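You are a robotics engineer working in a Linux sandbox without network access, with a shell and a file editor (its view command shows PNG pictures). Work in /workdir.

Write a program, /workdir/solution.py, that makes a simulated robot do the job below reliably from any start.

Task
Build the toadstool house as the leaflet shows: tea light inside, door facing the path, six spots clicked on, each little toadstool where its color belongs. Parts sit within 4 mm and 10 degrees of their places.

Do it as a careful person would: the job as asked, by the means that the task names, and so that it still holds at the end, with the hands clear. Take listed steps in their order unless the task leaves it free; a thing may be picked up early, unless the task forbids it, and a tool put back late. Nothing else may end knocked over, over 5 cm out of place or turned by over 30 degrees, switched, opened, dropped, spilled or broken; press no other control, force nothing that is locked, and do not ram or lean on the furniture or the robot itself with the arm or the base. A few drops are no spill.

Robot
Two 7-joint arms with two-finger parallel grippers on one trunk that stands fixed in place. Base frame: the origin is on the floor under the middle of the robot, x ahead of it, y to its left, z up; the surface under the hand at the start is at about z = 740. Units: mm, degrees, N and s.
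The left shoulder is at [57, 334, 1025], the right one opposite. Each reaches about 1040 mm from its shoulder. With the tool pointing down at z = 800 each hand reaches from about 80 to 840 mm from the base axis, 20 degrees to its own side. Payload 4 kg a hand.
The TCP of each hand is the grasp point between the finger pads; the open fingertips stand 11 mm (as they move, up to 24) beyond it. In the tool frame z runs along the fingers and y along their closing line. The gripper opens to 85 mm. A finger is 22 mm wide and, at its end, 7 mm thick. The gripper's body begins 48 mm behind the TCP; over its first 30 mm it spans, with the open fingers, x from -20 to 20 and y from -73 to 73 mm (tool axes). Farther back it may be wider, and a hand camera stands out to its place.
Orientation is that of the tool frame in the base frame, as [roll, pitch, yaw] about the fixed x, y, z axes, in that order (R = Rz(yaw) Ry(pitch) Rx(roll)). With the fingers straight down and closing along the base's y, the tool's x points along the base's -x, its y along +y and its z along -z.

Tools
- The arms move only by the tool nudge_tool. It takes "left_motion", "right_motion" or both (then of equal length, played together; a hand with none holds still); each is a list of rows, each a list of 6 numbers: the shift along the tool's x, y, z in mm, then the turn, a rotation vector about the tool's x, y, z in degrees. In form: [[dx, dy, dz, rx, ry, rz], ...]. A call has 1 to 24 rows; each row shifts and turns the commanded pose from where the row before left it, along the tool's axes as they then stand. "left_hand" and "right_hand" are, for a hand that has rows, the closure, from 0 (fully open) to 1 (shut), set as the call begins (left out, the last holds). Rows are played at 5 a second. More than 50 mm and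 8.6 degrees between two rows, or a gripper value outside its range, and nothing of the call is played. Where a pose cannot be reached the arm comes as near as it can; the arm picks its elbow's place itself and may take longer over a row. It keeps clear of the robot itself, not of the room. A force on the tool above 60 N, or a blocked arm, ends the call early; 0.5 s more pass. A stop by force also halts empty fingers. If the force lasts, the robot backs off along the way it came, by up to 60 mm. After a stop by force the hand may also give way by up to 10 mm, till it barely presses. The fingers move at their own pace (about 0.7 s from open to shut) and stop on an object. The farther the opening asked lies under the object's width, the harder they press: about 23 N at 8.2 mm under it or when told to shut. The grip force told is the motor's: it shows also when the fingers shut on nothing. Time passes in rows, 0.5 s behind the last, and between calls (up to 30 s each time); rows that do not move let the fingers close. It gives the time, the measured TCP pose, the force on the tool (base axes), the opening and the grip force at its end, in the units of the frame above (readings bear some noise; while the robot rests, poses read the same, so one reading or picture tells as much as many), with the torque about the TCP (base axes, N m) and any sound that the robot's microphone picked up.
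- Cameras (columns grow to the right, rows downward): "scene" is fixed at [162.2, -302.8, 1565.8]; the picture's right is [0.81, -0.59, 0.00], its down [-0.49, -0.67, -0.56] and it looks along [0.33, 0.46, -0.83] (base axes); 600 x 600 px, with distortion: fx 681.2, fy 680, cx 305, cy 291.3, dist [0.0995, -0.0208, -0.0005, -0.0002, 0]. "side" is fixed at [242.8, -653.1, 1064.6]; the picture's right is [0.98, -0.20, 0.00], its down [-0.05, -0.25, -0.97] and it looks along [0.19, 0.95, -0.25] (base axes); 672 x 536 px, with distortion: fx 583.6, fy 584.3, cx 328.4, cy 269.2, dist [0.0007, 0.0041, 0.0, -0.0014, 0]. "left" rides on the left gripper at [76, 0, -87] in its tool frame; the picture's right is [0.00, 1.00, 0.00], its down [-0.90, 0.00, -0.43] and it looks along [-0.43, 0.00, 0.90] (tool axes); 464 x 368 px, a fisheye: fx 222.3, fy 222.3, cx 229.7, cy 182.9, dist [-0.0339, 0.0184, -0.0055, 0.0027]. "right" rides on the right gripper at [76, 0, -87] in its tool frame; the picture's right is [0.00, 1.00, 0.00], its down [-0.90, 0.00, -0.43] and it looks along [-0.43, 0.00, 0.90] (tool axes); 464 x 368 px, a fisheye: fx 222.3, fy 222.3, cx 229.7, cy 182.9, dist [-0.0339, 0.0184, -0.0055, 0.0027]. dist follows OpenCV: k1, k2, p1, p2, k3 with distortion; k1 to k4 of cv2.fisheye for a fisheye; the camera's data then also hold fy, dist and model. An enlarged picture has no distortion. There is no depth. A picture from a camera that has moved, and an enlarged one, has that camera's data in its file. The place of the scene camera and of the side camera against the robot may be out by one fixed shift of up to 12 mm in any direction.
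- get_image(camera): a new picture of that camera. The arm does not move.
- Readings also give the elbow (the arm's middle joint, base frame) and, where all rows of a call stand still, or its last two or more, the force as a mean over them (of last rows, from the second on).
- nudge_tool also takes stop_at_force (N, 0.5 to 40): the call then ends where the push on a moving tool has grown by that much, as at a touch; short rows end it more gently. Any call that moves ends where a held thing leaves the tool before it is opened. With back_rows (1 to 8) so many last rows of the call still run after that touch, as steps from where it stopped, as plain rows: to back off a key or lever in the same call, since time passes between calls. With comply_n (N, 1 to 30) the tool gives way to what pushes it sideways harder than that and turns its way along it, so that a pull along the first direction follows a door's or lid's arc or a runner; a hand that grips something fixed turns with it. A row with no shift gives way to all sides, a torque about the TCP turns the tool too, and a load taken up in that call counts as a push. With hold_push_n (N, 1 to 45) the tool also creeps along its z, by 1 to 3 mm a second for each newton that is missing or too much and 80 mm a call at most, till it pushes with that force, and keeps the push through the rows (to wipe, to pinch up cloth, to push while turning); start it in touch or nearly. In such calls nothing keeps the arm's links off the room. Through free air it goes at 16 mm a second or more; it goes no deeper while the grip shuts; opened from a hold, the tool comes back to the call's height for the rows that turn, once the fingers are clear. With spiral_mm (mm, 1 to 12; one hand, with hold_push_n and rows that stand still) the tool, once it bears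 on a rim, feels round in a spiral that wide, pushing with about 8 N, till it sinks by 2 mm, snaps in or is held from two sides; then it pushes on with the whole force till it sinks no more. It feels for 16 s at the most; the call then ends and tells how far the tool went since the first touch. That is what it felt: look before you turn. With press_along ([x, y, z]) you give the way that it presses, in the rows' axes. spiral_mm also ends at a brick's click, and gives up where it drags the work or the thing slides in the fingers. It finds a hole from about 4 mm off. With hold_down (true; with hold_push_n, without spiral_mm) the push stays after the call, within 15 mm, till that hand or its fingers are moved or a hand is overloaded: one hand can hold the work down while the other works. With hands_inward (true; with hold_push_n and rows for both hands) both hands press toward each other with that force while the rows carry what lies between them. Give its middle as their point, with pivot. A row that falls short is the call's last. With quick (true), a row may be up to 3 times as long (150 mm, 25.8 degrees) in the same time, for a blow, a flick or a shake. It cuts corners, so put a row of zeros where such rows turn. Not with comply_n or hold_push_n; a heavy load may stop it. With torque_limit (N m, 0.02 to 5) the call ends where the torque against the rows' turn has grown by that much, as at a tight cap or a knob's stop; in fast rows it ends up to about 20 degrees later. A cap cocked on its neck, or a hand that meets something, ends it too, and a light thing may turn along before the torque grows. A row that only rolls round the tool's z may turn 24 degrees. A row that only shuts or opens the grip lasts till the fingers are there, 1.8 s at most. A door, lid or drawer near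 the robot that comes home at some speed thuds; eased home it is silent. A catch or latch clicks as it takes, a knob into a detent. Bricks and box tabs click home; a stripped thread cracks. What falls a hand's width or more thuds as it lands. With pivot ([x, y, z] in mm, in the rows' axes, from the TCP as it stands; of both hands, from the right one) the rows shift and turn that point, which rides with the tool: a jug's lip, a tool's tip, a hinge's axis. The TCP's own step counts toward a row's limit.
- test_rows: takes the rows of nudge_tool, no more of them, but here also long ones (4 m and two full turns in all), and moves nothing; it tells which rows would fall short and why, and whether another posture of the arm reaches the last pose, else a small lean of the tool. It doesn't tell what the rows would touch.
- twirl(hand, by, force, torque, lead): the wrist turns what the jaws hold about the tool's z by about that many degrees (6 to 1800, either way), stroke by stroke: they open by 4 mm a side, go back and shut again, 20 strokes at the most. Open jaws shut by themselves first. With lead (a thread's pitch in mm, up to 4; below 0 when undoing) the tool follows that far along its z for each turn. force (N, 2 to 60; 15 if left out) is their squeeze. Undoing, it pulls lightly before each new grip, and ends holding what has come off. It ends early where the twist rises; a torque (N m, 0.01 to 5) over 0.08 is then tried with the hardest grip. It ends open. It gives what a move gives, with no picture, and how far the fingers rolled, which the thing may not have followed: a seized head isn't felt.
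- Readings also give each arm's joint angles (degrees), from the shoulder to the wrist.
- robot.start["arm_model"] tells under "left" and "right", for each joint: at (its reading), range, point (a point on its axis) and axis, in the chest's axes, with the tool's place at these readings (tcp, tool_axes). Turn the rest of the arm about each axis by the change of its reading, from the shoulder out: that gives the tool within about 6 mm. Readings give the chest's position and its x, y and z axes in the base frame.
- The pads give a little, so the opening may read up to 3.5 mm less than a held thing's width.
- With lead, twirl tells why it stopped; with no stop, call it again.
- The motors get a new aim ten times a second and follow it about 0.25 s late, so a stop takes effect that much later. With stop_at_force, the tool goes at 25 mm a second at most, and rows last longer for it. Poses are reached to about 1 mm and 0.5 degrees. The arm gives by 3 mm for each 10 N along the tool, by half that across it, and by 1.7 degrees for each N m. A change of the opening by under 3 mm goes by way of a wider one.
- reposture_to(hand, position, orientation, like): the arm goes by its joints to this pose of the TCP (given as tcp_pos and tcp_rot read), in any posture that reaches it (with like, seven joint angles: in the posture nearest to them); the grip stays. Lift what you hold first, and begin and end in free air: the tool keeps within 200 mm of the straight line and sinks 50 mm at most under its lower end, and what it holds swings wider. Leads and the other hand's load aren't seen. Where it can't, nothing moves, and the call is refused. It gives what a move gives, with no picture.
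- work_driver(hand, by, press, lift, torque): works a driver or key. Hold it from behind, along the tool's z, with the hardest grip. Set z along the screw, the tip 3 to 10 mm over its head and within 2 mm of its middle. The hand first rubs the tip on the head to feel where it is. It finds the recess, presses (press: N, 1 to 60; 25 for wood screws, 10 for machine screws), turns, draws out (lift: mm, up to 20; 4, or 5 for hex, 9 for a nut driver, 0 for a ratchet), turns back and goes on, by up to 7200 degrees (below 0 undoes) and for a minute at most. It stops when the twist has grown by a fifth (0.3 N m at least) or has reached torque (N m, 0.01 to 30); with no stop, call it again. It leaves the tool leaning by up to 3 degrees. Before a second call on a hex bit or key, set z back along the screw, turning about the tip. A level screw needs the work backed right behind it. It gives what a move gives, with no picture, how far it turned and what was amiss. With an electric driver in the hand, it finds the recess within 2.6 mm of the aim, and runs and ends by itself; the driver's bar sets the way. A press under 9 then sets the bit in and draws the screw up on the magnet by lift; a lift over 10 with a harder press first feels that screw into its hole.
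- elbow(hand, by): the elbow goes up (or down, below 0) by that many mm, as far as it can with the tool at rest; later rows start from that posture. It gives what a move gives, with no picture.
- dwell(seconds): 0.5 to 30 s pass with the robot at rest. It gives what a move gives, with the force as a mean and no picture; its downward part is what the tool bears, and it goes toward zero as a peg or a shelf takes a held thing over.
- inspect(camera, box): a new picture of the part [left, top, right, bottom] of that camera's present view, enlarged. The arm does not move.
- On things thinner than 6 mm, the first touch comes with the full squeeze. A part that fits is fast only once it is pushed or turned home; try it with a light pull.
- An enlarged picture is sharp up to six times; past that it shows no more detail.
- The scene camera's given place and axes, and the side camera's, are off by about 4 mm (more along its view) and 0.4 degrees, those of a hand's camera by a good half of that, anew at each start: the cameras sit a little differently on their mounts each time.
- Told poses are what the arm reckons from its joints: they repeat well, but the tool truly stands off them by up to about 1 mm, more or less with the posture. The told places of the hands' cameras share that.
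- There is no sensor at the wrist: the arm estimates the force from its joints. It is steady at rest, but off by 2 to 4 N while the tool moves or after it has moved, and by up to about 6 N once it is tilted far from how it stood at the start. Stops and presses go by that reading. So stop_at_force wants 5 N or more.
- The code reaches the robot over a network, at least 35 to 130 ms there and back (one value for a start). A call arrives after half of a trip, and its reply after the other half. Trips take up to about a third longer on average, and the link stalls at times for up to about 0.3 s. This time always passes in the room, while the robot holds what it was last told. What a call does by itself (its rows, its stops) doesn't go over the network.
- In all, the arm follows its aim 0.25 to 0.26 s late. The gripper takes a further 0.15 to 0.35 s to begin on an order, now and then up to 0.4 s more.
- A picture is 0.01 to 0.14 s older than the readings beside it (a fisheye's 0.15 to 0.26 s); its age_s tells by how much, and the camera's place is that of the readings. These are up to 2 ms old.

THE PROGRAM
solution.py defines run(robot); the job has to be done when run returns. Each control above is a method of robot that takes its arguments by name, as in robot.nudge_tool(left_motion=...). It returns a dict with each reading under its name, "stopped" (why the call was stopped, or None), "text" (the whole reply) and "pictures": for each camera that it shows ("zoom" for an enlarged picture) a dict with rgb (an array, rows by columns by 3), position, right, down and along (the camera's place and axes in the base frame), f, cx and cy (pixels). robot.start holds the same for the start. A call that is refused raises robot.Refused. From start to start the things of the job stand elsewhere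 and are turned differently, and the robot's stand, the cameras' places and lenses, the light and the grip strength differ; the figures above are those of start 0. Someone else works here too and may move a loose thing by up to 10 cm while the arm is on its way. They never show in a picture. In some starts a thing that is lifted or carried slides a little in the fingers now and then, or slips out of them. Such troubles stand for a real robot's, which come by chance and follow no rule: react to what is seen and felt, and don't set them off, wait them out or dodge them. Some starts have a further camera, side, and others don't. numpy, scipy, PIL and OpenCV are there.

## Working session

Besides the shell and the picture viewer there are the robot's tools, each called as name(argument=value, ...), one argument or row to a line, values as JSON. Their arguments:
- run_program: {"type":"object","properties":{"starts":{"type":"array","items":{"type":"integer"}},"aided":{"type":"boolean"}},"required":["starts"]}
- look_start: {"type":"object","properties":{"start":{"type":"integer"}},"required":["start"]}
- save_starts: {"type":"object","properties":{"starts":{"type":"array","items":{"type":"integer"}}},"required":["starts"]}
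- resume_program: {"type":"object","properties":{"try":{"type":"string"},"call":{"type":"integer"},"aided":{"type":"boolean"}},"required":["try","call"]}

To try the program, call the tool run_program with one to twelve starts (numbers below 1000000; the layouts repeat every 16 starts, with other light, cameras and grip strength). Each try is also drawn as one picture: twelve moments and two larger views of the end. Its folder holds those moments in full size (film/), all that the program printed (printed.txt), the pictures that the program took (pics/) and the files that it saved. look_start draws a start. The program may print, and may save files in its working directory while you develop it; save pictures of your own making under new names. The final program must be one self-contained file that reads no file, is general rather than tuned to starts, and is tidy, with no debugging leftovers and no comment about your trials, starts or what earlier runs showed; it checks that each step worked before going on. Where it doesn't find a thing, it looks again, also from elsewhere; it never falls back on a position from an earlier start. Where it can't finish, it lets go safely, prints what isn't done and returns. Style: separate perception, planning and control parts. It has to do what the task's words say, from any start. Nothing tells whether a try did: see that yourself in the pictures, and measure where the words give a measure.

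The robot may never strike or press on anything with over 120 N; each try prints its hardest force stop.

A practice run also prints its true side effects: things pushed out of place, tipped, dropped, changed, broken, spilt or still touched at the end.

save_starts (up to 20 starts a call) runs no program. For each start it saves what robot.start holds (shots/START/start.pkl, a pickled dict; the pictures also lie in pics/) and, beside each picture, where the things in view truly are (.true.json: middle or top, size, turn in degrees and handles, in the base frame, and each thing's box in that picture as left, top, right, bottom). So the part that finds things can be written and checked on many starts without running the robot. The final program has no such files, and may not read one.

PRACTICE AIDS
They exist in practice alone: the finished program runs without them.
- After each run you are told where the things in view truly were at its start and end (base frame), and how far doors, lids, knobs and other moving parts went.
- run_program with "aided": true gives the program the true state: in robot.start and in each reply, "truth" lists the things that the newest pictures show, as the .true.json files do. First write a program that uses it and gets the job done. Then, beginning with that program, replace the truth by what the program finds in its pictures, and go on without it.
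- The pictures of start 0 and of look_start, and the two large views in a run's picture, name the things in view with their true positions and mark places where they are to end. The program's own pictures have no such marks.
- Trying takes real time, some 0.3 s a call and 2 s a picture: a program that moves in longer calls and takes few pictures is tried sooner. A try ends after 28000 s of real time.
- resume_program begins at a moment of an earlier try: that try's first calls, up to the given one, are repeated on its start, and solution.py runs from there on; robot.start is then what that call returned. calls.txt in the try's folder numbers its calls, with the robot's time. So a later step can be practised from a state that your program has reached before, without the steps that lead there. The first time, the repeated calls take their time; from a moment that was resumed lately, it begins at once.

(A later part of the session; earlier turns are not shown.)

```bash
cd /workdir; cat src/h_job.py src/z_dev.py
```

```text
# =============================================================================
# The job
# =============================================================================

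class Stuck(Setback):
    """There is nothing to try, as things are known to stand."""


def close_by(a, b):
    shift, turning = gap_between(a, b)
    return shift < 12 and turning < 20


class Builder:
    def __init__(self, robot):
        self.world = World(TABLE)
        self.mover = Mover(robot, self.world)
        self.scout = Scout(self.mover, self.world)
        self.steps = leaflet_steps()
        self.in_doubt = True        # whether things may be elsewhere than the world's record has them
        self.pressed = set()        # the steps whose parts have been pressed home
        self.done = {}              # for each step that is done, its part

    def seat_of(self, step):
        return self.world.of(step.onto)[0].frame @ step.seat

    def plan_direct(self, step, thing):
        goals = equivalents(step.kind, self.seat_of(step))
        return plan_transfer(self.mover.arms, Obstacles(self.world, thing), step.kind, thing.frame, goals, 110)

    def plan_aside(self, step, thing):
        obstacles = Obstacles(self.world, thing)
        for rest in range(thing.rest + 1):
            transfer = plan_set_down(self.mover.arms, obstacles, thing, rest, self.seat_of(step)[:3, 3])
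            if transfer:
                return transfer

    def plan_rescue(self, thing):
        return plan_rescue(self.mover.arms, Obstacles(self.world, thing), thing)

    def feasible(self, thing, planner):
        """The best transfer of which the robot confirms that it is in reach, if any."""
        for _ in range(8):
            transfer = planner(thing)
            if transfer is None:
                return None
            arm, taking, leaving = transfer.arm, transfer.taking, transfer.leaving
            self.mover.make_way(arm)
            if arm.reaches([transfer.hover, taking, transfer.hover, shifted(leaving, Z * HOVER), leaving]):
                return transfer
            arm.refused.append(leaving if arm.reaches([transfer.hover, taking]) else taking)

    def approach(self, thing, planner):
        """Brings a hand over a part, looks at it there and returns the transfer for it, if any."""
        transfer = self.feasible(thing, planner)
        for _ in range(3):
            if transfer is None:
                break
            self.mover.travel(transfer.arm, transfer.hover, transfer.opening)
            if not self.scout.locate(transfer.arm, thing):
                raise Setback(f"the {thing.kind.name} is not where it was")
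            earlier, transfer = transfer, self.feasible(thing, planner)
            if transfer and transfer.arm is earlier.arm and close_by(transfer.taking, earlier.taking):
                break
        return transfer

    def take(self, thing, transfer):
        arm, grasp, hand = transfer.arm, transfer.grasp, transfer.taking
        if not close_by(arm.aim, transfer.hover):
            self.mover.travel(arm, transfer.hover, transfer.opening)
        arm.follow([transfer.hover, shifted(hand, transfer.retreat)], transfer.opening, 15)
        if not arm.feel_to(hand) or gap_between(arm.hand, hand)[0] < 2.5:
            arm.set_fingers(0)
        if not max(1.2, grasp.width - 4) < arm.width < grasp.width + 3:
            self.let_go(arm, max(transfer.opening, arm.width + 4), transfer.retreat)
            arm.refused.append(hand)
            raise Setback(f"the fingers did not get hold of the {thing.kind.name}")
        miss = apply(inverse(arm.hand) @ transfer.start, grasp.centre) - apply(inverse(grasp.hand), grasp.centre)
        self.world.things.remove(thing)
        in_hand = shifted(inverse(grasp.hand), miss * (1, 0, 1))
        arm.load = Load(thing, grasp, in_hand, in_hand)
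        if arm.feel_to(shifted(arm.aim, transfer.retreat), 15):
            arm.feel_to(hand)
            self.let_go(arm, transfer.opening, transfer.retreat)
            arm.refused.append(hand)
            raise Setback(f"the {thing.kind.name} does not come free")

    @staticmethod
    def let_go(arm, opening, retreat=None):
        arm.load = None
        arm.set_fingers(opening)
        arm.withdraw(retreat)

    def set_down(self, arm, goal=None):
        """Leaves the load on the table: in that pose if given and the grip allows, else as best it can."""
        load = arm.load
        for _ in range(3):
            if goal is None or load.slid:
                goal, load.slid = plan_put_away(arm, Obstacles(self.world)), False
            self.mover.travel(arm, self.mover.cleared(arm, shifted(goal @ inverse(load.in_hand), Z * 15)))
            self.scout.sight_load(arm)
            if not load.slid:
                break
        hand = goal @ inverse(load.in_hand)
        arm.follow([shifted(hand, Z * (arm.aim[2, 3] - hand[2, 3]))])
        arm.feel_to(shifted(hand, -Z * 4), 6, 3)
        self.let_go(arm, arm.width + 7)
        self.world.things.append(Thing(load.thing.kind, goal, rest_of(load.thing.kind, goal), load.thing.quality))

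    def press_home(self, arm, step, goal):
        """Lowers the load into its seat; returns whether it went all the way."""
        ready = shifted(goal, Z * (step.kind.entry + 5))
        arm.follow([ready])
        arm.sounds = ""
        for force in (TOUCH, 14):
            arm.feel_to(shifted(goal, -Z * (2.5 + 0.3 * force)), force, 3)
            if "snap" in arm.sounds if step.clicks else arm.hand[2, 3] - goal[2, 3] < 2.3:
                self.pressed.add(step)
                return True
        arm.feel_to(ready, 15)
        return False

    def insert(self, step, transfer):
        """Carries the load to its seat, lines it up by sight, lowers it in and checks that it sits.

        Returns False if the part wants a new grip; it may then still be in the hand.
        """
        arm, load, kind, anchor = transfer.arm, transfer.arm.load, step.kind, self.world.of(step.onto)[0]
        seat, release = inverse(anchor.frame) @ transfer.goal, transfer.release
        mouth = transfer.goal[:3, 3] + Z * kind.entry
        self.mover.travel(arm, self.scout.vantage(arm, anchor, mouth, transfer.goal @ inverse(load.in_hand), kind.entry))
        seen = self.scout.sight_anchor(arm, anchor, mouth, 1.5)
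        if seen is None:
            raise Setback(f"the {anchor.kind.name} is not where it was")
        misses = 0
        for _ in range(9):
            if not self.scout.sight_load(arm):
                return False
            if load.slid:
                leaving = plan_leaving(arm, Obstacles(self.world), equivalents(kind, anchor.frame @ seat))
                if leaving is None:
                    return False
                seat, release, load.slid = inverse(anchor.frame) @ leaving[0], leaving[1], False
            ready = shifted(seen @ seat @ inverse(load.in_hand), Z * (kind.entry + 5))
            if max(gap_between(arm.aim, ready)) > 3:
                self.mover.travel(arm, ready)
                continue
            again = self.scout.sight_anchor(arm, anchor, mouth, 0.5)
            seen = seen if again is None else again
            aside = turn(Z * 135 * misses) @ X * (1.2 if misses > 1 else 0)
            if self.press_home(arm, step, shifted(seen @ seat @ inverse(load.in_hand), aside)):
                break
            misses += 1
            if misses == 5:
                return False
        else:
            return False
        self.let_go(arm, release)
        if "pop" in arm.sounds:
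            self.pressed.discard(step)
        elif self.scout.sight_seated(arm, kind, anchor.frame @ seat):
            self.record(step, anchor.frame @ seat)
            return True
        if self.scout.examine(kind, mouth[:2], 15) is None:
            raise Lost(kind, mouth[:2], "is not in its place")
        return self.adopt(step)

    def adopt(self, step):
        """Counts a step as done if its part is seen to sit in its seat; a spot must have been pressed on."""
        seat = self.seat_of(step)
        for thing in self.world.loose(step.kind):
            if sits_at(step.kind, thing.frame, seat) and (step in self.pressed or not step.clicks):
                self.world.things.remove(thing)
                self.record(step, seat)
                return True
        return False

    def record(self, step, seat):
        self.done[step] = Thing(step.kind, seat, built=True)
        self.world.things.append(self.done[step])

    def move_aside(self, thing, planner):
        transfer = self.approach(thing, planner)
        if transfer:
            self.take(thing, transfer)
            self.set_down(transfer.arm, transfer.goal)
        return transfer is not None

    def make_room(self, thing):
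        """Moves away a loose part that stands too near for the fingers."""
        def apart(other):
            return np.linalg.norm(other.middle[:2] - thing.middle[:2]) - other.kind.shape.radius

        def planner(other):
            return plan_set_down(self.mover.arms, Obstacles(self.world, other), other, other.rest, other.middle, 60)

        neighbours = [other for other in self.world.things if other.kind in PARTS and not other.built and other is not thing]
        return any(self.move_aside(other, planner) for other in sorted(neighbours, key=apart) if apart(other) < 70)

    def build(self, step):
        """Does one step: in one go if it can, else after setting a part down more handily."""
        for _ in range(7):
            if self.adopt(step):
                return
            things = sorted(self.world.loose(step.kind), key=lambda thing: -thing.quality)
            if not things:
                raise Stuck(f"no {step.kind.name} is in sight")
            plans = [self.plan_direct(step, thing) for thing in things]
            thing = things[np.argmin([plan.cost - 100 * min(thing.quality, 0.75) if plan else np.inf
                                      for thing, plan in zip(things, plans)])]
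            transfer = self.approach(thing, functools.partial(self.plan_direct, step))
            if transfer:
                self.take(thing, transfer)
                if self.insert(step, transfer):
                    return
                self.empty_hands()
            elif self.move_aside(thing, functools.partial(self.plan_aside, step)):
                continue
            elif not thing.examined:
                if not self.scout.reexamine(thing):
                    raise Setback(f"the {step.kind.name} is not where it was")
            elif not (self.move_aside(thing, self.plan_rescue) or self.make_room(thing)):
                break
        raise Stuck(f"no way was found to put in the {step.kind.name}")

    def empty_hands(self):
        for arm in self.mover.arms:
            if arm.load:
                self.set_down(arm)

    def attempt(self, step):
        """Tries a step, taking stock after each setback; returns whether it got done."""
        patience = 6
        self.mover.forget_refusals()
        while patience > 0:
            try:
                self.empty_hands()
                if self.in_doubt:
                    self.scout.take_stock()
                    self.in_doubt = False
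                self.build(step)
                return True
            except Setback as setback:
                print(f"Setback: {setback}.")
                patience, self.in_doubt = patience - 1, True
                if isinstance(setback, Lost):
                    self.world.lost_at[setback.kind] = setback.place
                if isinstance(setback, Stuck):
                    patience -= 2
                    self.mover.forget_refusals()
        return False

    def clear_away(self):
        """Leaves the hands empty and away from the work."""
        for _ in range(3):
            try:
                self.empty_hands()
                for arm in self.mover.arms:
                    self.mover.park(arm)
                return
            except Setback as setback:
                print(f"Setback: {setback}.")

    def review(self):
        """Looks over the house once more and takes back the steps whose parts have come off."""
        showing = {thing: step for step, thing in self.done.items() if step.kind not in (TEA_LIGHT, WALL, WINDOW, DOOR, ROOF)}
        try:
            self.empty_hands()
            strays = self.scout.strays(showing) if showing else []
        except Setback as setback:
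            print(f"Setback: {setback}.")
            return
        for thing in strays:
            print(f"Setback: the {thing.kind.name} is no longer in its place.")
            self.world.things.remove(self.done.pop(showing[thing]))
            self.world.lost_at[thing.kind], self.in_doubt = thing.middle[:2], True

    def undone(self):
        return [step for step in self.steps if step not in self.done]

    def work(self):
        """Takes the steps in their order; once the roof is on, one that fails is put off till the end."""
        for last_round in (False, True):
            for step in self.undone():
                if not self.attempt(step) and not any(roof.built for roof in self.world.of(ROOF)):
                    break
            if not last_round:
                self.review()
        self.clear_away()
        names = [step.kind.name for step in self.undone()]
        print("Not done: " + ", ".join(names) if names else "The house is built.")


def run(robot):
    Builder(robot).work()


# ---- dev hooks ----
import pickle, time, os, traceback
np.set_printoptions(precision=2, suppress=True, linewidth=200)
_T0 = time.time(); _N = dict(calls=0, fit=0); _LOGF = open("log.txt", "w"); _FITS = []
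def LOG(*a):
    print("%4.0f c%d" % (time.time() - _T0, _N["calls"]), *a, file=_LOGF, flush=True)
_NAMES = {id(k.shape): k.name for k in (BASE, RACK, *PARTS)}
def _body(b):
    return (_NAMES.get(id(b[0])) or next(w for w in range(90) if len(b[0].solids) == 8 and abs(b[0].solids[0].rings[1, 0, 1] - w / 2) < .01), b[1])
def _pack(v):
    return dict(png=cv2.imencode(".png", v.rgb)[1], f=v.f, centre=v.centre, hand=v.hand, mount=v.lens.mount, table=v.lens.table, screens=[_body(b) for b in v.screens])
_CHAIN = {}
class _Robot:
    def __init__(s, r): s.r, s.start, s.Refused = r, r.start, r.Refused
    def __getattr__(s, name):
        def call(**k):
            _N["calls"] += 1
            r = getattr(s.r, name)(**k)
            side = "left" if "left_motion" in k else "right"
            if name == "nudge_tool":
                opt = {a: round(b, 2) if isinstance(b, float) else b for a, b in k.items() if "motion" not in a}
                extra = [a + ": " + str(r[a]).replace("the force on the tool changed by as much as was asked; the commanded pose now lies on the row's line, as far along as the tool got", "TOUCH") for a in r if a not in ("text", "pictures", "clock", "truth") and not a.startswith(("left_", "right_", "chest")) and r[a] and not isinstance(r[a], list) and not a.startswith("stopped in")]
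                H = pose(Rotation.from_euler("xyz", r[side + "_tcp_rot"], degrees=True).as_matrix(), r[side + "_tcp_pos"])
                C = _CHAIN.get(side)
                for row in k[side + "_motion"] if C is not None else (): C = C @ small_motion(np.array(row))
                C = _CHAIN[side] = H if C is None or r["stopped"] else C
                extra.append("chain %s %s" % (np.round(H[:3, 3] - C[:3, 3], 1), np.round(turn_vector(H @ inverse(C)), 1)))
                LOG("  ", side[0], len(k[side + "_motion"]), opt, np.array(r[side + "_tcp_pos"]), "J", np.round(r[side + "_joint angles"]).astype(int), "w", r[side + "_width"], "F", np.array(r[side + "_force"]), *extra)
            if name == "reposture_to": LOG("   REPOSTURE", k["hand"], r["stopped"], np.array(r[k["hand"] + "_tcp_pos"]), np.round(r[k["hand"] + "_joint angles"])); _CHAIN.pop(k["hand"], None)
            if name == "test_rows" and "short" in r["text"]: LOG("   test", r["text"][:300])
            return r
        return call
def _wrap(cls, name, before=None, after=None):
    f = getattr(cls, name)
    def g(*a, **k):
        if before: before(*a, **k)
        r = f(*a, **k)
        if after: after(r, *a, **k)
        return r
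    setattr(cls, name, g)
_fit_edges = fit_edges; _CTX = [None]
def _record(views, shape, frame, spread, axes, others, fit, **more):
    ax = pose(at=frame[:3, 3]) if axes is None else axes
    d = inverse(ax) @ fit.frame @ inverse(frame) @ ax
    _N["fit"] += 1
    LOG("   fit%d" % _N["fit"], _CTX[0], _NAMES.get(id(shape)), "sup %.2f n %d" % (fit.support, fit.samples), d[:3, 3], turn_vector(d))
    with open("fits.pkl", "ab") as f:
        pickle.dump(dict(n=_N["fit"], ctx=_CTX[0], views=[_pack(v) for v in views], kind=_NAMES.get(id(shape)), frame=frame, spread=spread, axes=axes, others=[_body(b) for b in others], fit=fit.frame, support=fit.support, **more), f)
def fit_edges(views, shape, frame, spread, axes=None, others=()):
    fit = _fit_edges(views, shape, frame, spread, axes, others)
    if _CTX[0] and _CTX[0] != "load": _record(views, shape, frame, spread, axes, others, fit)
    return fit
_fit_held = fit_held
def fit_held(view, kind, frame, pivot):
    fit = _fit_held(view, kind, frame, pivot)
    _record([view], kind.shape, frame, None, pose(view.hand[:3, :3], apply(frame, pivot)), (), fit, pivot=pivot)
    return fit
for _n in [n for n in dir(Scout) if n.startswith("sight_")]:
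    _wrap(Scout, _n, lambda *a, _n=_n, **k: _CTX.__setitem__(0, _n[6:]), lambda *a, **k: _CTX.__setitem__(0, None))
_LAST = {}
_wrap(Arm, "look", None, lambda v, *a, **k: _LAST.__setitem__("view", v))
def _located(r, scout, arm, thing, *a, **k):
    _N["fit"] += 1; old = _LAST["frame"]
    LOG("   fit%d" % _N["fit"], "locate", thing.kind.name, r, "q %.2f rest %d" % (thing.quality, thing.rest), thing.middle, thing.frame[:3, 3] - old[:3, 3], "%.1f" % gap_between(old, thing.frame)[1])
    with open("fits.pkl", "ab") as f:
        pickle.dump(dict(n=_N["fit"], ctx="locate", views=[_pack(_LAST["view"])], kind=thing.kind.name, frame=old, others=[_body(b) for b in scout.world.bodies(thing.middle, 80, thing)], fit=thing.frame, support=thing.quality), f)
_wrap(Scout, "locate", lambda s, arm, thing, *a, **k: (_LAST.__setitem__("frame", thing.frame), _CTX.__setitem__(0, None)), _located)
_wrap(Arm, "follow", None, lambda r, arm, poses, *a, **k: max(gap_between(arm.hand, poses[-1])) > 1.2 and LOG("      err", arm.hand[:3, 3] - poses[-1][:3, 3], "%.2f" % gap_between(arm.hand, poses[-1])[1]))
_wrap(Builder, "press_home", None, lambda r, b, arm, step, goal: LOG("   PRESS", r, arm.hand[:3, 3] - goal[:3, 3], arm.sounds))
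_wrap(Arm, "feel_to", None, lambda r, arm, goal, *a, **k: r and LOG("      left", arm.hand[:3, 3] - goal[:3, 3], "%.2f" % gap_between(arm.hand, goal)[1]))
_wrap(Scout, "calibrate", None, lambda r, s, arm: LOG("calibrated", arm.side, r))
def _dump_views(views, *a, **k):
    pickle.dump([_pack(v) for v in views], open("sweep%d.pkl" % _N["calls"], "wb"))
_wrap(Scout, "sweep", None, _dump_views)
_wrap(Scout, "find_parts", None, lambda r, s, *a: LOG("parts", [(t.kind.name[:6], round(float(t.quality), 2), t.rest, *map(int, t.middle[:2])) for t in s.world.things if not t.built]))
def _desc(p):
    a, b = p.taking, p.leaving
    return "%s cost %.0f (w%.0f g%.0f tilt %.0f/%.0f open %.0f/%.0f) to %s" % (p.arm.side, p.cost, p.grasp.width, p.grasp.cost, angle_between(a[:3, 2], -Z), angle_between(b[:3, 2], -Z), p.opening - p.grasp.width, p.release - p.grasp.width, "RESCUE" if p.goal is None else p.goal[:3, 3])
_wrap(Builder, "take", lambda b, thing, p: LOG("take", thing.kind.name, _desc(p)))
_wrap(Builder, "set_down", lambda b, arm, goal=None: LOG("SETDOWN", goal is not None))
_recognise = World.recognise
def _rec(w, views, kind, xy, reach, without=None):
    t0 = time.process_time(); t = _recognise(w, views, kind, xy, reach, without); _N["fit"] += 1
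    LOG("   fit%d" % _N["fit"], "examine", kind.name, xy, reach, "q %.2f rest %d" % (t.quality, t.rest), t.middle, "lean %.0f" % lean_of(t.frame), "%.0fs" % (time.process_time() - t0))
    with open("fits.pkl", "ab") as f:
        pickle.dump(dict(n=_N["fit"], ctx="examine", views=[_pack(v) for v in views], kind=kind.name, xy=xy, reach=reach, frame=t.frame, others=[_body(b) for b in w.bodies(xy, 200)], fit=t.frame, support=t.quality,
                         things=[(o.kind.name, o.frame, o.rest, o.quality, o.built) for o in w.things], clutter=w.clutter.astype(np.float16)), f)
    return t
World.recognise = _rec
_follow = Arm.follow; _DROP = dict(rng=None, step=-1, at=None)
def _follow_dropping(arm, poses, opening=None, pace=40.0):
    if DROPS and arm.load and _DROP["at"] is not None and len(poses) > 8:
        way = paced([arm.aim, *poses], pace, 8)[1:]; xy = np.array([p[:2, 3] for p in way])
        moving = np.flatnonzero(np.linalg.norm(xy - xy[0], axis=1) > 15)
        if len(moving) > 2:
            k = moving[int(_DROP["at"] * (len(moving) - 1))]; _DROP["at"] = None; kind = arm.load.thing.kind; w = arm.width
            arm.play(way[:max(1, k - 2)]); arm.load = None; arm.play((way[max(1, k - 2):] + [way[-1]] * 3)[:4], w + 25)
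            LOG("DROP", kind.name, way[k][:3, 3]); raise Lost(kind, way[k][:2, 3], "was dropped on purpose")
    return _follow(arm, poses, opening, pace)
Arm.follow = _follow_dropping
def _maybe_drop(b, step):
    _DROP["rng"] = _DROP["rng"] or np.random.default_rng(int(abs(b.mover.arms[0].lens.mount[2, 3]) * 1e6))
    _DROP["at"] = _DROP["rng"].random() ** 0.7 if _DROP["rng"].random() < DROPS * (0.6 if step.kind is SPOT else 1) else None
_wrap(Builder, "attempt", _maybe_drop)
def _reviewed(views, scout, xy, radius):
    if radius == 150:
        w = scout.world; cv2.imwrite("house.png", np.hstack([cv2.resize(v.rgb[..., ::-1], (464, 464)) for v in views]))
        LOG("REVIEW", [(t.kind.name[:5], round(float(w.refined(views, t, (1, 2), w.bodies(t.middle, 80, t)).quality), 2)) for t in w.things if t.built])
_wrap(Scout, "views_round", None, _reviewed)
_KINDS = {k.name: k for k in (BASE, RACK, *PARTS)}
def _snapshot(b, step):
    LOG("STEP", b.steps.index(step), step.kind.name)
    pickle.dump(dict(clutter=b.world.clutter, edge=b.world.edge, things=[(t.kind.name, t.frame, t.rest, t.quality, t.built) for t in b.world.things], todo=len(b.undone()), done={b.steps.index(s): b.world.things.index(t) for s, t in b.done.items()},
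                     arms=[(a.lens.mount, a.lens.table, a.parked, a.refused) for a in b.mover.arms]), open("state%d.pkl" % _N["calls"], "wb"))
_wrap(Builder, "build", _snapshot)
_wrap(Builder, "adopt", None, lambda r, b, step: r and LOG("ADOPTED", step.kind.name))
_setback_init = Setback.__init__
def _setback(s, *a): LOG("SETBACK", *a); _setback_init(s, *a)
Setback.__init__ = _setback
def run(robot):
    b = Builder(_Robot(robot))
    if RESUME and robot.start["clock"] > 1:
        s = pickle.load(open(RESUME, "rb")); b.world.clutter, b.world.edge = s["clutter"], s.get("edge", 270)
        b.scout.surveyed, b.in_doubt = True, False
        b.world.things = [Thing(_KINDS[n], *r) for n, *r in s["things"]]
        b.done = {b.steps[k]: b.world.things[j] for k, j in s["done"].items()}
        for a, (m, t, p, r) in zip(b.mover.arms, s["arms"]): a.lens.mount, a.lens.table, a.parked, a.refused = m, t, p, r
    try: b.work()
    except Exception:
        LOG(traceback.format_exc()); print(traceback.format_exc()[-600:])
    print("time %.0f calls %d" % (time.time() - _T0, _N["calls"]))
```

```bash
cd /workdir; cat src/d_search.py
```

```text
# =============================================================================
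# Perception: finding the things and keeping track of them
# =============================================================================

FIELD = np.array([[200, -460], [940, 680]])     # the corners of what is searched and mapped
MAP_STEP = 2.0
LEVELS = (4, 12, 20, 28, 36, 44, 52)            # the heights at which clutter is looked for
FOUND, CERTAIN = 0.58, 0.7                      # qualities from which a sighting counts, and needs no closer look


@dataclass(eq=False)
class Thing:
    kind: Kind
    frame: np.ndarray
    rest: int = 0               # how it lies, as an index into kind.rests
    quality: float = 1.0
    built: bool = False         # it is the base or has its place on it
    examined: bool = False      # it has been seen from close by and from all sides

    @property
    def body(self):
        return self.kind.shape, self.frame

    @property
    def middle(self):
        return apply(self.frame, self.kind.shape.middle)


def standing_pose(shape, rotation, xy, floor, yaw):
    """The pose of a model that touches the floor when so turned, with its middle over xy."""
    tilted = pose(rotation)
    middle = apply(tilted, shape.middle)
    return flat_pose(*xy, floor, yaw) @ shifted(tilted, [-middle[0], -middle[1], -shape.lowest(tilted)])


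def resting_pose(kind, rest, xy, floor, yaw):
    return standing_pose(kind.shape, turn(kind.rests[rest]), xy, floor, yaw)


def rest_of(kind, frame):
    """Which of its ways to lie is nearest to this pose."""
    up = frame[2, :3]
    if kind.symmetry == ROUND:
        up = np.array([0, np.hypot(*up[:2]), up[2]])
    elif kind.symmetry == 2:
        up = np.abs(up)
    return int(np.argmin([angle_between(turn(rest)[2], up) for rest in kind.rests]))


def distinct_yaws(kind, rest):
    lean, step = kind.rests[rest], 15 if kind.shape.radius < 100 else 5
    if not any(lean):
        return np.arange(0, 360 / kind.symmetry, step)
    return np.arange(0, 360, 72 if lean[0] > 150 else step)


def field_grid(step, height):
    xs, ys = np.arange(*FIELD[:, 0], step), np.arange(*FIELD[:, 1], step)
    return np.stack(np.broadcast_arrays(xs[:, None], ys[None, :], float(height)), -1)


def mosaic(view, layer, grid):
    """A layer of the picture read out at the grid's points; 0 where the picture ends."""
    return cv2.remap(layer.astype(np.float32), view.project(grid).astype(np.float32), None, cv2.INTER_NEAREST)


def views_of(views, point, margin=0.0):
    """The four views at most that have a point nearest to their middle."""
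    views = [view for view in views if view.inside(view.project(point), -margin)]
    return sorted(views, key=lambda view: np.abs(view.project(point) - view.size / 2).max())[:4]


def colour_match(view, shape, frame, shifts, others):
    """For each shift the model's area that has its colour less what hasn't; and its area in view.

    Upright faces take on the colour of the ground, so they count for less.
    """
    points, areas, colours = shape.patches
    points, areas = apply(frame, points), areas @ frame[:3, :3].T
    areas = np.sum(areas * unit(view.eye - points), 1) * (0.25 + 0.75 * unit(areas)[:, 2].clip(0))
    seen = (areas > 0) & view.inside(view.project(points))
    seen[seen] = ~hidden(view.eye, points[seen], [*view.screens, (shape, frame), *others], 0.05)
    pixels = np.clip(np.round(view.project(points[seen] + shifts[:, None])), 0, view.size - 1).astype(int)
    evidence = view.evidence[np.searchsorted(COLOURS, colours[seen]), pixels[..., 1], pixels[..., 0]]
    return evidence @ areas[seen], areas[seen].sum()


def quality_of(views, shape, fit, others):
    """From 0 to 1: the colours match, the edges are there and, in some view, nothing else adjoins."""
    matched = area = alone = 0
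    body = [(shape, fit.frame)]
    for view in views:
        match, seen = colour_match(view, shape, fit.frame, np.zeros((1, 3)), others)
        matched, area = matched + match[0], area + seen
        ring = view.outline_mask(body, 5) & ~view.outline_mask(body, 2) & ~view.outline_mask(view.screens, 1)
        whole = view.inside(view.project(apply(fit.frame, shape.corners))).mean()
        if ring.any() and (whole > 0.9 or shape.radius > 60):
            known = view.outline_mask([other for other in others if other[0].radius < 100], 1.5)
            alone = max(alone, np.mean((view.shows(GROUNDS) | known)[ring]))
    colour = (1 + matched / max(area, 1)) / 2
    return colour * np.sqrt(fit.support) * np.interp(alone, (0.5, 0.95), (0.55, 1)) * min(fit.samples / 30, 1)


def ranked(views, sightings, others):
    """Sightings of one kind from best to worst; of rivals for one place, that which explains more edges leads."""
    def merit(thing):
        if np.linalg.norm(thing.middle - best.middle) > 0.5 * best.kind.shape.radius or thing.quality < best.quality - 0.2:
            return 0, thing.quality
        length = sum(len(edge_samples(view, *thing.body, others, 3000)[0]) for view in views)
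        return 1, thing.quality * length ** 0.25 * (1.03 if lean_of(thing.frame) < 1 else 1)

    best = max(sightings, key=lambda thing: thing.quality, default=None)
    return sorted(sightings, key=merit, reverse=True)


SIGHT_LINES = directions(150)


@functools.lru_cache(None)
def areas_in_sight(shape):
    """For each sight line and each patch of a model, the area that shows of it."""
    points, areas, _ = shape.patches
    return np.array([(areas @ line).clip(0) * ~hidden(shape.middle + 400 * line, points, [(shape, pose())], 0.05)
                     for line in SIGHT_LINES])


def fresh_evidence(view, colour, others):
    """A picture's evidence for a colour, less what known things of a like colour account for."""
    def alike(solid):
        return solid.colour not in GROUNDS and np.hypot(*np.subtract(TINTS[solid.colour][0], TINTS[colour][0])[:2]) < 0.3

    solids = [solid.moved(frame) for shape, frame in others for solid in shape.solids if alike(solid)]
    known = view.outline_mask([(Shape(solids), pose())], 0.7) if solids else False
    layer = view.evidence[COLOURS.index(colour)].astype(np.float32)
    return np.where(known, np.minimum(layer, 0), layer) * ~view.outline_mask(view.screens, 1)


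def open_to_view(view, height, others):
    """The pixels in which no known thing screens what lies at that height."""
    pixels = np.stack(np.meshgrid(*[(np.arange(40) + 0.5) * side / 40 for side in view.size]), -1).reshape(-1, 2)
    rays = np.c_[(pixels - view.centre) / view.f, np.ones(len(pixels))] @ view.camera[:3, :3].T
    free = ~hidden(view.eye, view.eye + rays * (height - view.eye[2]) / np.minimum(rays[:, 2:], -0.1), others)
    return cv2.resize(free.reshape(40, 40).astype(np.float32), tuple(map(int, view.size)))


def poses_by_colour(views, kind, middle, others, count):
    """The poses about a place, of any lean, in which a part best covers the pixels of its colours."""
    shape, rng = kind.shape, np.random.default_rng(0)
    points, _, colours = (column[::3] for column in shape.patches)
    palette, which = np.unique(colours, return_inverse=True)
    layers = [np.pad(np.array([fresh_evidence(view, colour, others) for colour in palette])
                     * open_to_view(view, middle[2] + 0.3 * shape.radius, others), ((0, 0), (1, 1), (1, 1)))
              for view in views]

    def scores(rotations, places):
        placed = (points - shape.middle) @ np.swapaxes(rotations, 1, 2) + places[:, None]
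        total = 0
        for view, layer in zip(views, layers):
            areas = areas_in_sight(shape)[np.argmax(unit(view.eye - middle) @ rotations @ SIGHT_LINES.T, 1), ::3]
            pixels = np.clip(view.project(placed) + 1.5, 0, view.size + 1).astype(int)
            total = total + np.sum(areas * layer[which, pixels[..., 1], pixels[..., 0]], 1)
        return total

    def improve(rotations, places, tries, mm, degrees):
        merits = scores(rotations, places)
        for _ in range(tries):
            turned = Rotation.from_rotvec(rng.normal(0, degrees, places.shape), degrees=True).as_matrix() @ rotations
            moved = places + rng.normal(0, mm, places.shape)
            new = scores(turned, moved)
            better = new > merits
            rotations[better], places[better], merits[better] = turned[better], moved[better], new[better]
        order = np.argsort(-merits)
        return rotations[order], places[order]

    spins = np.arange(0, 360 / kind.symmetry, 30)
    rotations = np.array([turn_onto(Z, up) @ turn(Z * spin) for up in directions(max(60, 400 // len(spins)))
                          for spin in spins])
    rotations, places = improve(rotations, np.tile(middle, (len(rotations), 1)), 20, 0.14 * shape.radius, 4)
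    rotations, places = improve(rotations[:200], places[:200], 50, 0.05 * shape.radius, 6)
    rotations, places = improve(rotations[:120], places[:120], 50, 0.02 * shape.radius, 2.5)
    frames = []
    for rotation, place in zip(rotations, places):
        frame = pose(rotation, place - rotation @ shape.middle)
        if len(frames) < count and all(turn_apart(kind, frame, other) > 18 for other in frames):
            frames.append(frame)
    return frames


def reorientations(thing):
    """Other poses about the same middle that colours hardly tell from a part's present one."""
    if thing.kind.symmetry == ROUND:
        rotations = [turn_onto(Z, up) for up in directions(50)]
    else:
        rotations = [turn(180 * axis) for axis in (X, Y, Z)] + [turn(Z * spin) for spin in (60, -60, 120, -120)]
    middle = thing.kind.shape.middle
    return [thing.frame @ pose(rotation, middle - rotation @ middle) for rotation in rotations]


def turn_apart(kind, a, b):
    """By how many degrees two poses of a part differ, as far as that makes a difference."""
    spin = 0 if kind.symmetry == ROUND else wrap(yaw_of(inverse(a) @ b), 360 / kind.symmetry)
    return np.hypot(angle_between(a[:3, 2], b[:3, 2]), spin)


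def sits_at(kind, frame, seat):
    shift = apply(frame, kind.shape.middle) - apply(seat, kind.shape.middle)
    return np.linalg.norm(shift) < 3.2 and turn_apart(kind, frame, seat) < (20 if kind is SPOT else 7)


class World:
    """What is known of the table and the things on it."""

    def __init__(self, table_height):
        self.table = table_height
        self.edge = -np.inf     # the x of the table's near edge
        self.things = []
        self.lost_at = {}       # for kinds of parts: where one last slipped out of the fingers
        self.clutter = np.zeros(field_grid(MAP_STEP, 0).shape[:2])      # heights of what is not of the kit

    def of(self, kind):
        return [thing for thing in self.things if thing.kind is kind]

    def loose(self, kind):
        return [thing for thing in self.of(kind) if not thing.built]

    def bodies(self, near=None, reach=130, without=None):
        return [thing.body for thing in self.things if thing is not without and (
            near is None or np.linalg.norm(thing.middle[:2] - near[:2]) < reach + thing.kind.shape.radius)]

    def move(self, thing, frame):
        """Corrects the pose of a built thing: what is on it goes along, and what is under it shifts too."""
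        built = [other for other in self.things if other.built]
        shift, change = frame[:3, 3] - thing.frame[:3, 3], frame @ inverse(thing.frame)
        for k, other in enumerate(built):
            other.frame = change @ other.frame if k >= built.index(thing) else shifted(other.frame, shift)

    def floor(self, xy):
        """The height of what a loose part would lie on at these places."""
        heights = np.full(np.shape(xy)[:-1], float(self.table))
        for kind, top in ((RACK, RACK_TOP), (BASE, LAWN)):
            for thing in self.of(kind):
                local = (xy - thing.frame[:2, 3]) @ thing.frame[:2, :2]
                heights[np.all(np.abs(local) < kind.shape.corners.max(0)[:2], axis=-1)] = thing.frame[2, 3] + top
        return heights

    def identify(self, views, kind, xy, reach, without=None):
        """The likeliest pose of such a thing with its middle within reach of xy."""
        centre = np.array([*xy, self.table + kind.shape.middle[2]])
        views = views_of(views, centre, 0.3 * kind.shape.radius)
        if not views:
            return Thing(kind, pose(at=centre), quality=0)
        others = self.bodies(centre, 80, without)
        steps = np.linspace(-reach, reach, 13)
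        shifts = np.array([(dx, dy, 0) for dx in steps for dy in steps])
        floors = self.floor(xy + shifts[:, :2]) if kind in PARTS else np.full(len(shifts), self.table)
        guesses = []
        for floor, rest in itertools.product(set(floors), range(len(kind.rests))):
            allowed = shifts[floors == floor]
            frames = [resting_pose(kind, rest, xy, floor, yaw) for yaw in distinct_yaws(kind, rest)]
            scores = np.array([sum(colour_match(view, kind.shape, frame, allowed, others)[0] for view in views)
                               for frame in frames])
            best = scores.max(1)
            peaks = np.flatnonzero((best >= np.roll(best, 1)) & (best >= np.roll(best, -1)) | (len(best) < 6))
            guesses += [(best[k], Thing(kind, shifted(frames[k], allowed[scores[k].argmax()]), rest))
                        for k in peaks[np.argsort(-best[peaks])][:5 if len(best) < 6 else max(3, 6 // len(kind.rests))]]
        least = max(0.55 * max(score for score, _ in guesses), 0.02 * kind.shape.radius ** 2)
        sightings = [self.refined(views, thing, (0.6 + reach / 12, min(6, 300 / kind.shape.radius)), others)
                     for score, thing in guesses if score > least]
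        sightings = [self.refined(views, thing, (1, 4), others) for thing in ranked(views, sightings, others)[:3]]
        return ranked(views, sightings, others)[0] if sightings else Thing(kind, pose(at=centre), quality=0)

    @staticmethod
    def refined(views, thing, doubt, others):
        """A resting thing fitted to the edges, given the doubt of its place and its yaw."""
        fit = fit_edges(views, thing.kind.shape, thing.frame, (doubt[0], doubt[0], 0.3, 0.05, 0.05, doubt[1]),
                        pose(at=thing.middle), others)
        return Thing(thing.kind, fit.frame, thing.rest, quality_of(views, thing.kind.shape, fit, others))

    def recognise(self, views, kind, xy, reach, without=None):
        """The likeliest pose of such a part within reach of xy, however it lies and on whatever."""
        others, radius = self.bodies(xy, reach + 70, without), kind.shape.radius
        steps, heights = np.arange(-reach, reach + 1, 3.0), np.arange(3, 135, 3.0)
        grid = np.stack(np.meshgrid(xy[0] + steps, xy[1] + steps, self.table + heights, indexing="ij"), -1)
        votes = sum(mosaic(view, np.max([fresh_evidence(view, colour, others) for colour in kind.marks], 0) > 0,
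                           grid.reshape(len(steps), -1, 3)) for view in views).reshape(grid.shape[:3])
        response = ndimage.gaussian_filter(votes ** 2, 0.13 * radius, mode="constant") * (1 - heights / 400)
        peaks = (response == ndimage.maximum_filter(response, int(radius / 2))) & (response > 0.25 * response.max() + 0.1)
        flat, free = [Thing(kind, flat_pose(*xy), quality=0)], []
        for middle in grid[peaks][np.argsort(-response[peaks])[:3]]:
            flat.append(self.identify(views, kind, middle[:2], 4 + 0.3 * radius, without))
            free += [self.freely_refined(views, kind, frame, (1.5, 5), others)
                     for frame in poses_by_colour(views, kind, middle, others, 6)]
        best = max(flat + free, key=lambda thing: thing.quality)
        if best.quality > 0.35:
            flat.append(self.identify(views, kind, best.middle[:2], 4, without))
            free += [self.freely_refined(views, kind, frame, (1.5, 8), others) for frame in reorientations(best)]
        for doubt, count in (((1.5, 5), 5), ((0.7, 2), 3)):
            free = [self.freely_refined(views, kind, thing.frame, doubt, others)
                    for thing in ranked(views, free, others)[:count]]
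        best = ranked(views, flat + free, others)[0]
        return next((thing for thing in flat if thing.quality > best.quality - 0.03 and thing.rest == best.rest), best)

    def freely_refined(self, views, kind, frame, doubt, others):
        """A part fitted to the edges in any pose; one in which nothing bears it counts for less."""
        fit = fit_edges(views, kind.shape, frame, np.repeat(doubt, 3), pose(at=apply(frame, kind.shape.middle)), others)
        quality = quality_of(views, kind.shape, fit, others) * (1 if self.bears(kind.shape, fit.frame, others) else 0.8)
        return Thing(kind, fit.frame, rest_of(kind, fit.frame), quality)

    def bears(self, shape, frame, others):
        """Whether a model in this pose touches the table or one of the other bodies."""
        skin = apply(frame, shape.skin[::len(shape.skin) // 1000 + 1])
        gaps = (other.skin_tree.query(apply(inverse(at), skin), distance_upper_bound=2)[0].min() for other, at in others)
        return shape.lowest(frame) < self.table + 1.3 or any(gap < 2 for gap in gaps)

    def over_floor(self, view, points):
        """Which points the camera sees against the floor, past the table's edge."""
        way = (view.eye[2] - self.table) / (view.eye[2] - points[..., 2])
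        return view.eye[0] + way * (points[..., 0] - view.eye[0]) < self.edge

    def carve(self, views):
        """Lowers the clutter where a picture shows bare table, a known thing or the floor through it."""
        in_sight = [~view.outline_mask(view.screens) for view in views]
        clear = [seen & (ndimage.binary_opening(view.shows(["table"])) | view.outline_mask(self.bodies(), 3.5))
                 for view, seen in zip(views, in_sight)]
        heights = np.zeros(self.clutter.shape)
        for level in LEVELS:
            carved, grid = self.clutter < level, field_grid(MAP_STEP, self.table + level)
            for view, seen, bare in zip(views, in_sight, clear):
                carved |= (mosaic(view, bare, grid) > 0) | (mosaic(view, seen, grid) > 0) & self.over_floor(view, grid)
            heights[ndimage.binary_opening(~carved, np.ones((2, 2)))] = level + 6
        self.clutter = np.where(heights > LEVELS[-1], self.clutter, np.minimum(heights, self.clutter))

    def map_clutter(self, views):
        """Maps anew how high it may be wherever the pictures show neither bare table nor a known thing."""
        ground = field_grid(MAP_STEP, self.table)
        xs = ground[:, 0, 0]
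        in_sight = [~view.outline_mask(view.screens) for view in views]
        bare = sum(mosaic(view, seen & ndimage.binary_opening(view.shows(GROUNDS[:1])), ground)
                   for view, seen in zip(views, in_sight)) > 0
        self.edge = xs[np.argmax(bare.mean(1) > 0.25)] + 4
        self.clutter = np.full(bare.shape, LEVELS[-1] + 6.0)
        self.carve(views)
        heights, behind = self.clutter, np.zeros(bare.shape[1])
        for row, tall, x in zip(heights, ndimage.binary_closing(heights > LEVELS[-1], np.ones((7, 7))), xs):
            behind = (behind + MAP_STEP) * tall * (x > 680)         # the leaflet rises away from the robot
            row[tall] = 58 + np.minimum(1.8 * behind[tall], 280)
        unseen = sum(mosaic(view, seen, ground) for view, seen in zip(views, in_sight)) == 0
        heights[unseen] = np.maximum(heights[unseen], 220)
        heights[xs < self.edge] = -1

    def seeds(self, views, kind, count):
        """Places where the pictures show the kind's colours and nothing else accounts for them."""
        size = min(np.ptp(kind.shape.corners, axis=0)[:2].max(), 160) / MAP_STEP
        grid = field_grid(MAP_STEP, 0.7 * kind.shape.corners[:, 2].max())
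        grid[..., 2] += self.floor(grid[..., :2])
        parts = [(STONEWORK, thing.frame) if thing.kind is BASE else thing.body
                 for thing in self.things if thing.kind is not RACK]
        votes = seen = 0
        for view in views:
            in_sight = ~view.outline_mask(view.screens)
            marked = mosaic(view, view.shows(kind.marks) & in_sight & ~view.outline_mask(parts, 1.5), grid) > 0
            marked &= ~self.over_floor(view, grid)
            votes = votes + (ndimage.binary_fill_holes(marked) if kind is WALL else marked)
            seen = seen + mosaic(view, in_sight, grid)
        votes = votes / np.maximum(seen, 1)
        response = ndimage.gaussian_filter(votes, 0.3 * size) - ndimage.gaussian_filter(votes, 0.6 * size)
        peaks = (response == ndimage.maximum_filter(response, int(size))) & (response > 0.02)
        if kind in PARTS:
            bulky = max(62, kind.shape.radius + 25) / MAP_STEP
            core = ndimage.distance_transform_edt(self.clutter != 0) > bulky
            peaks &= (self.clutter >= 0) & (ndimage.distance_transform_edt(~core) > bulky + 1)
        return grid[peaks][np.argsort(-response[peaks])[:count], :2]

    def search(self, views, kind, least):
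        """Adds the missing things of this kind that the pictures show well enough.

        Returns the other places that may hold one, the likeliest first.
        """
        if not self.missing(kind):
            return []
        seeds = self.seeds(views, kind, 2 * self.missing(kind) + (10 if kind in PARTS else 2))
        reach = 6 + 0.2 * kind.shape.radius
        sightings = [self.identify(views, kind, xy, reach) for xy in seeds]
        if kind not in PARTS:
            sightings = [self.identify(views, kind, thing.middle[:2], reach) for thing in sightings]
        for thing in sorted(sightings, key=lambda thing: -thing.quality):
            if thing.quality > least and self.missing(kind) and self.is_new(thing):
                self.things.append(thing)
        merits = [max(thing.quality, 0.3) - 0.04 * rank for rank, thing in enumerate(sightings)]
        return [sightings[k].middle[:2] for k in np.argsort(merits)[::-1] if self.is_new(sightings[k])]

    def missing(self, kind):
        return kind.count - len(self.of(kind))

    def is_new(self, thing):
        return all(np.linalg.norm(thing.middle - other.middle) > 12 for other in self.things if other.kind in PARTS)


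def visible_gap(view, shape, a, b):
    """By how many mm two poses of a model differ in the picture."""
    first, second = (view.project(apply(frame, shape.corners)) for frame in (a, b))
    return np.linalg.norm(first - second, axis=1).max() / view.scale(a[:3, 3])


def fit_held(view, kind, frame, pivot):
    """The pose of a part between the pads, where it may have slid or turned about the pivot."""
    def fitted(start, spread):
        return fit_edges([view], kind.shape, start, spread, pose(view.hand[:3, :3], apply(start, pivot)))

    give = min(2, 0.003 * kind.shape.radius ** 2)
    steady = fitted(frame, (0.8, 0.2, 0.4, give / 2, give, 0.5))
    if steady.support > 0.8:
        return steady
    axes, roll = view.hand[:3, :3], 5 if kind.symmetry == ROUND else 1
    rolls = (0, 12, -12, 24, -24, 36, -36) if kind.symmetry == ROUND else (0,)
    pitches = (0, 14, -14, 28, -28) if steady.support < 0.68 else (0,)
    shifts = [(0, 0, 0), (0, 0, 5), (0, 0, 10)] + ([(6, 0, 3), (-6, 0, 3)] if steady.support < 0.68 else [])
    starts = [shifted(turned_about(frame, axes @ (a, b, 0), apply(frame, pivot)), axes @ shift)
              for a, b, shift in itertools.product(rolls, pitches, shifts)]
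    fits = sorted((fitted(start, (2.5, 0.5, 2.5, roll, 5, 0.7)) for start in starts), key=lambda fit: -fit.support)
    for spread in ((1.5, 0.4, 2, 0.6 * roll, 3, 0.5), (0.8, 0.2, 1, 1, 2, 0.5)):
        fits = [fitted(fit.frame, spread) for fit in fits[:4]]
    slid = max(fits, key=lambda fit: fit.support)
    differs = visible_gap(view, kind.shape, slid.frame, steady.frame) > 1.5
    return slid if differs and slid.support > steady.support + 0.08 else steady
```

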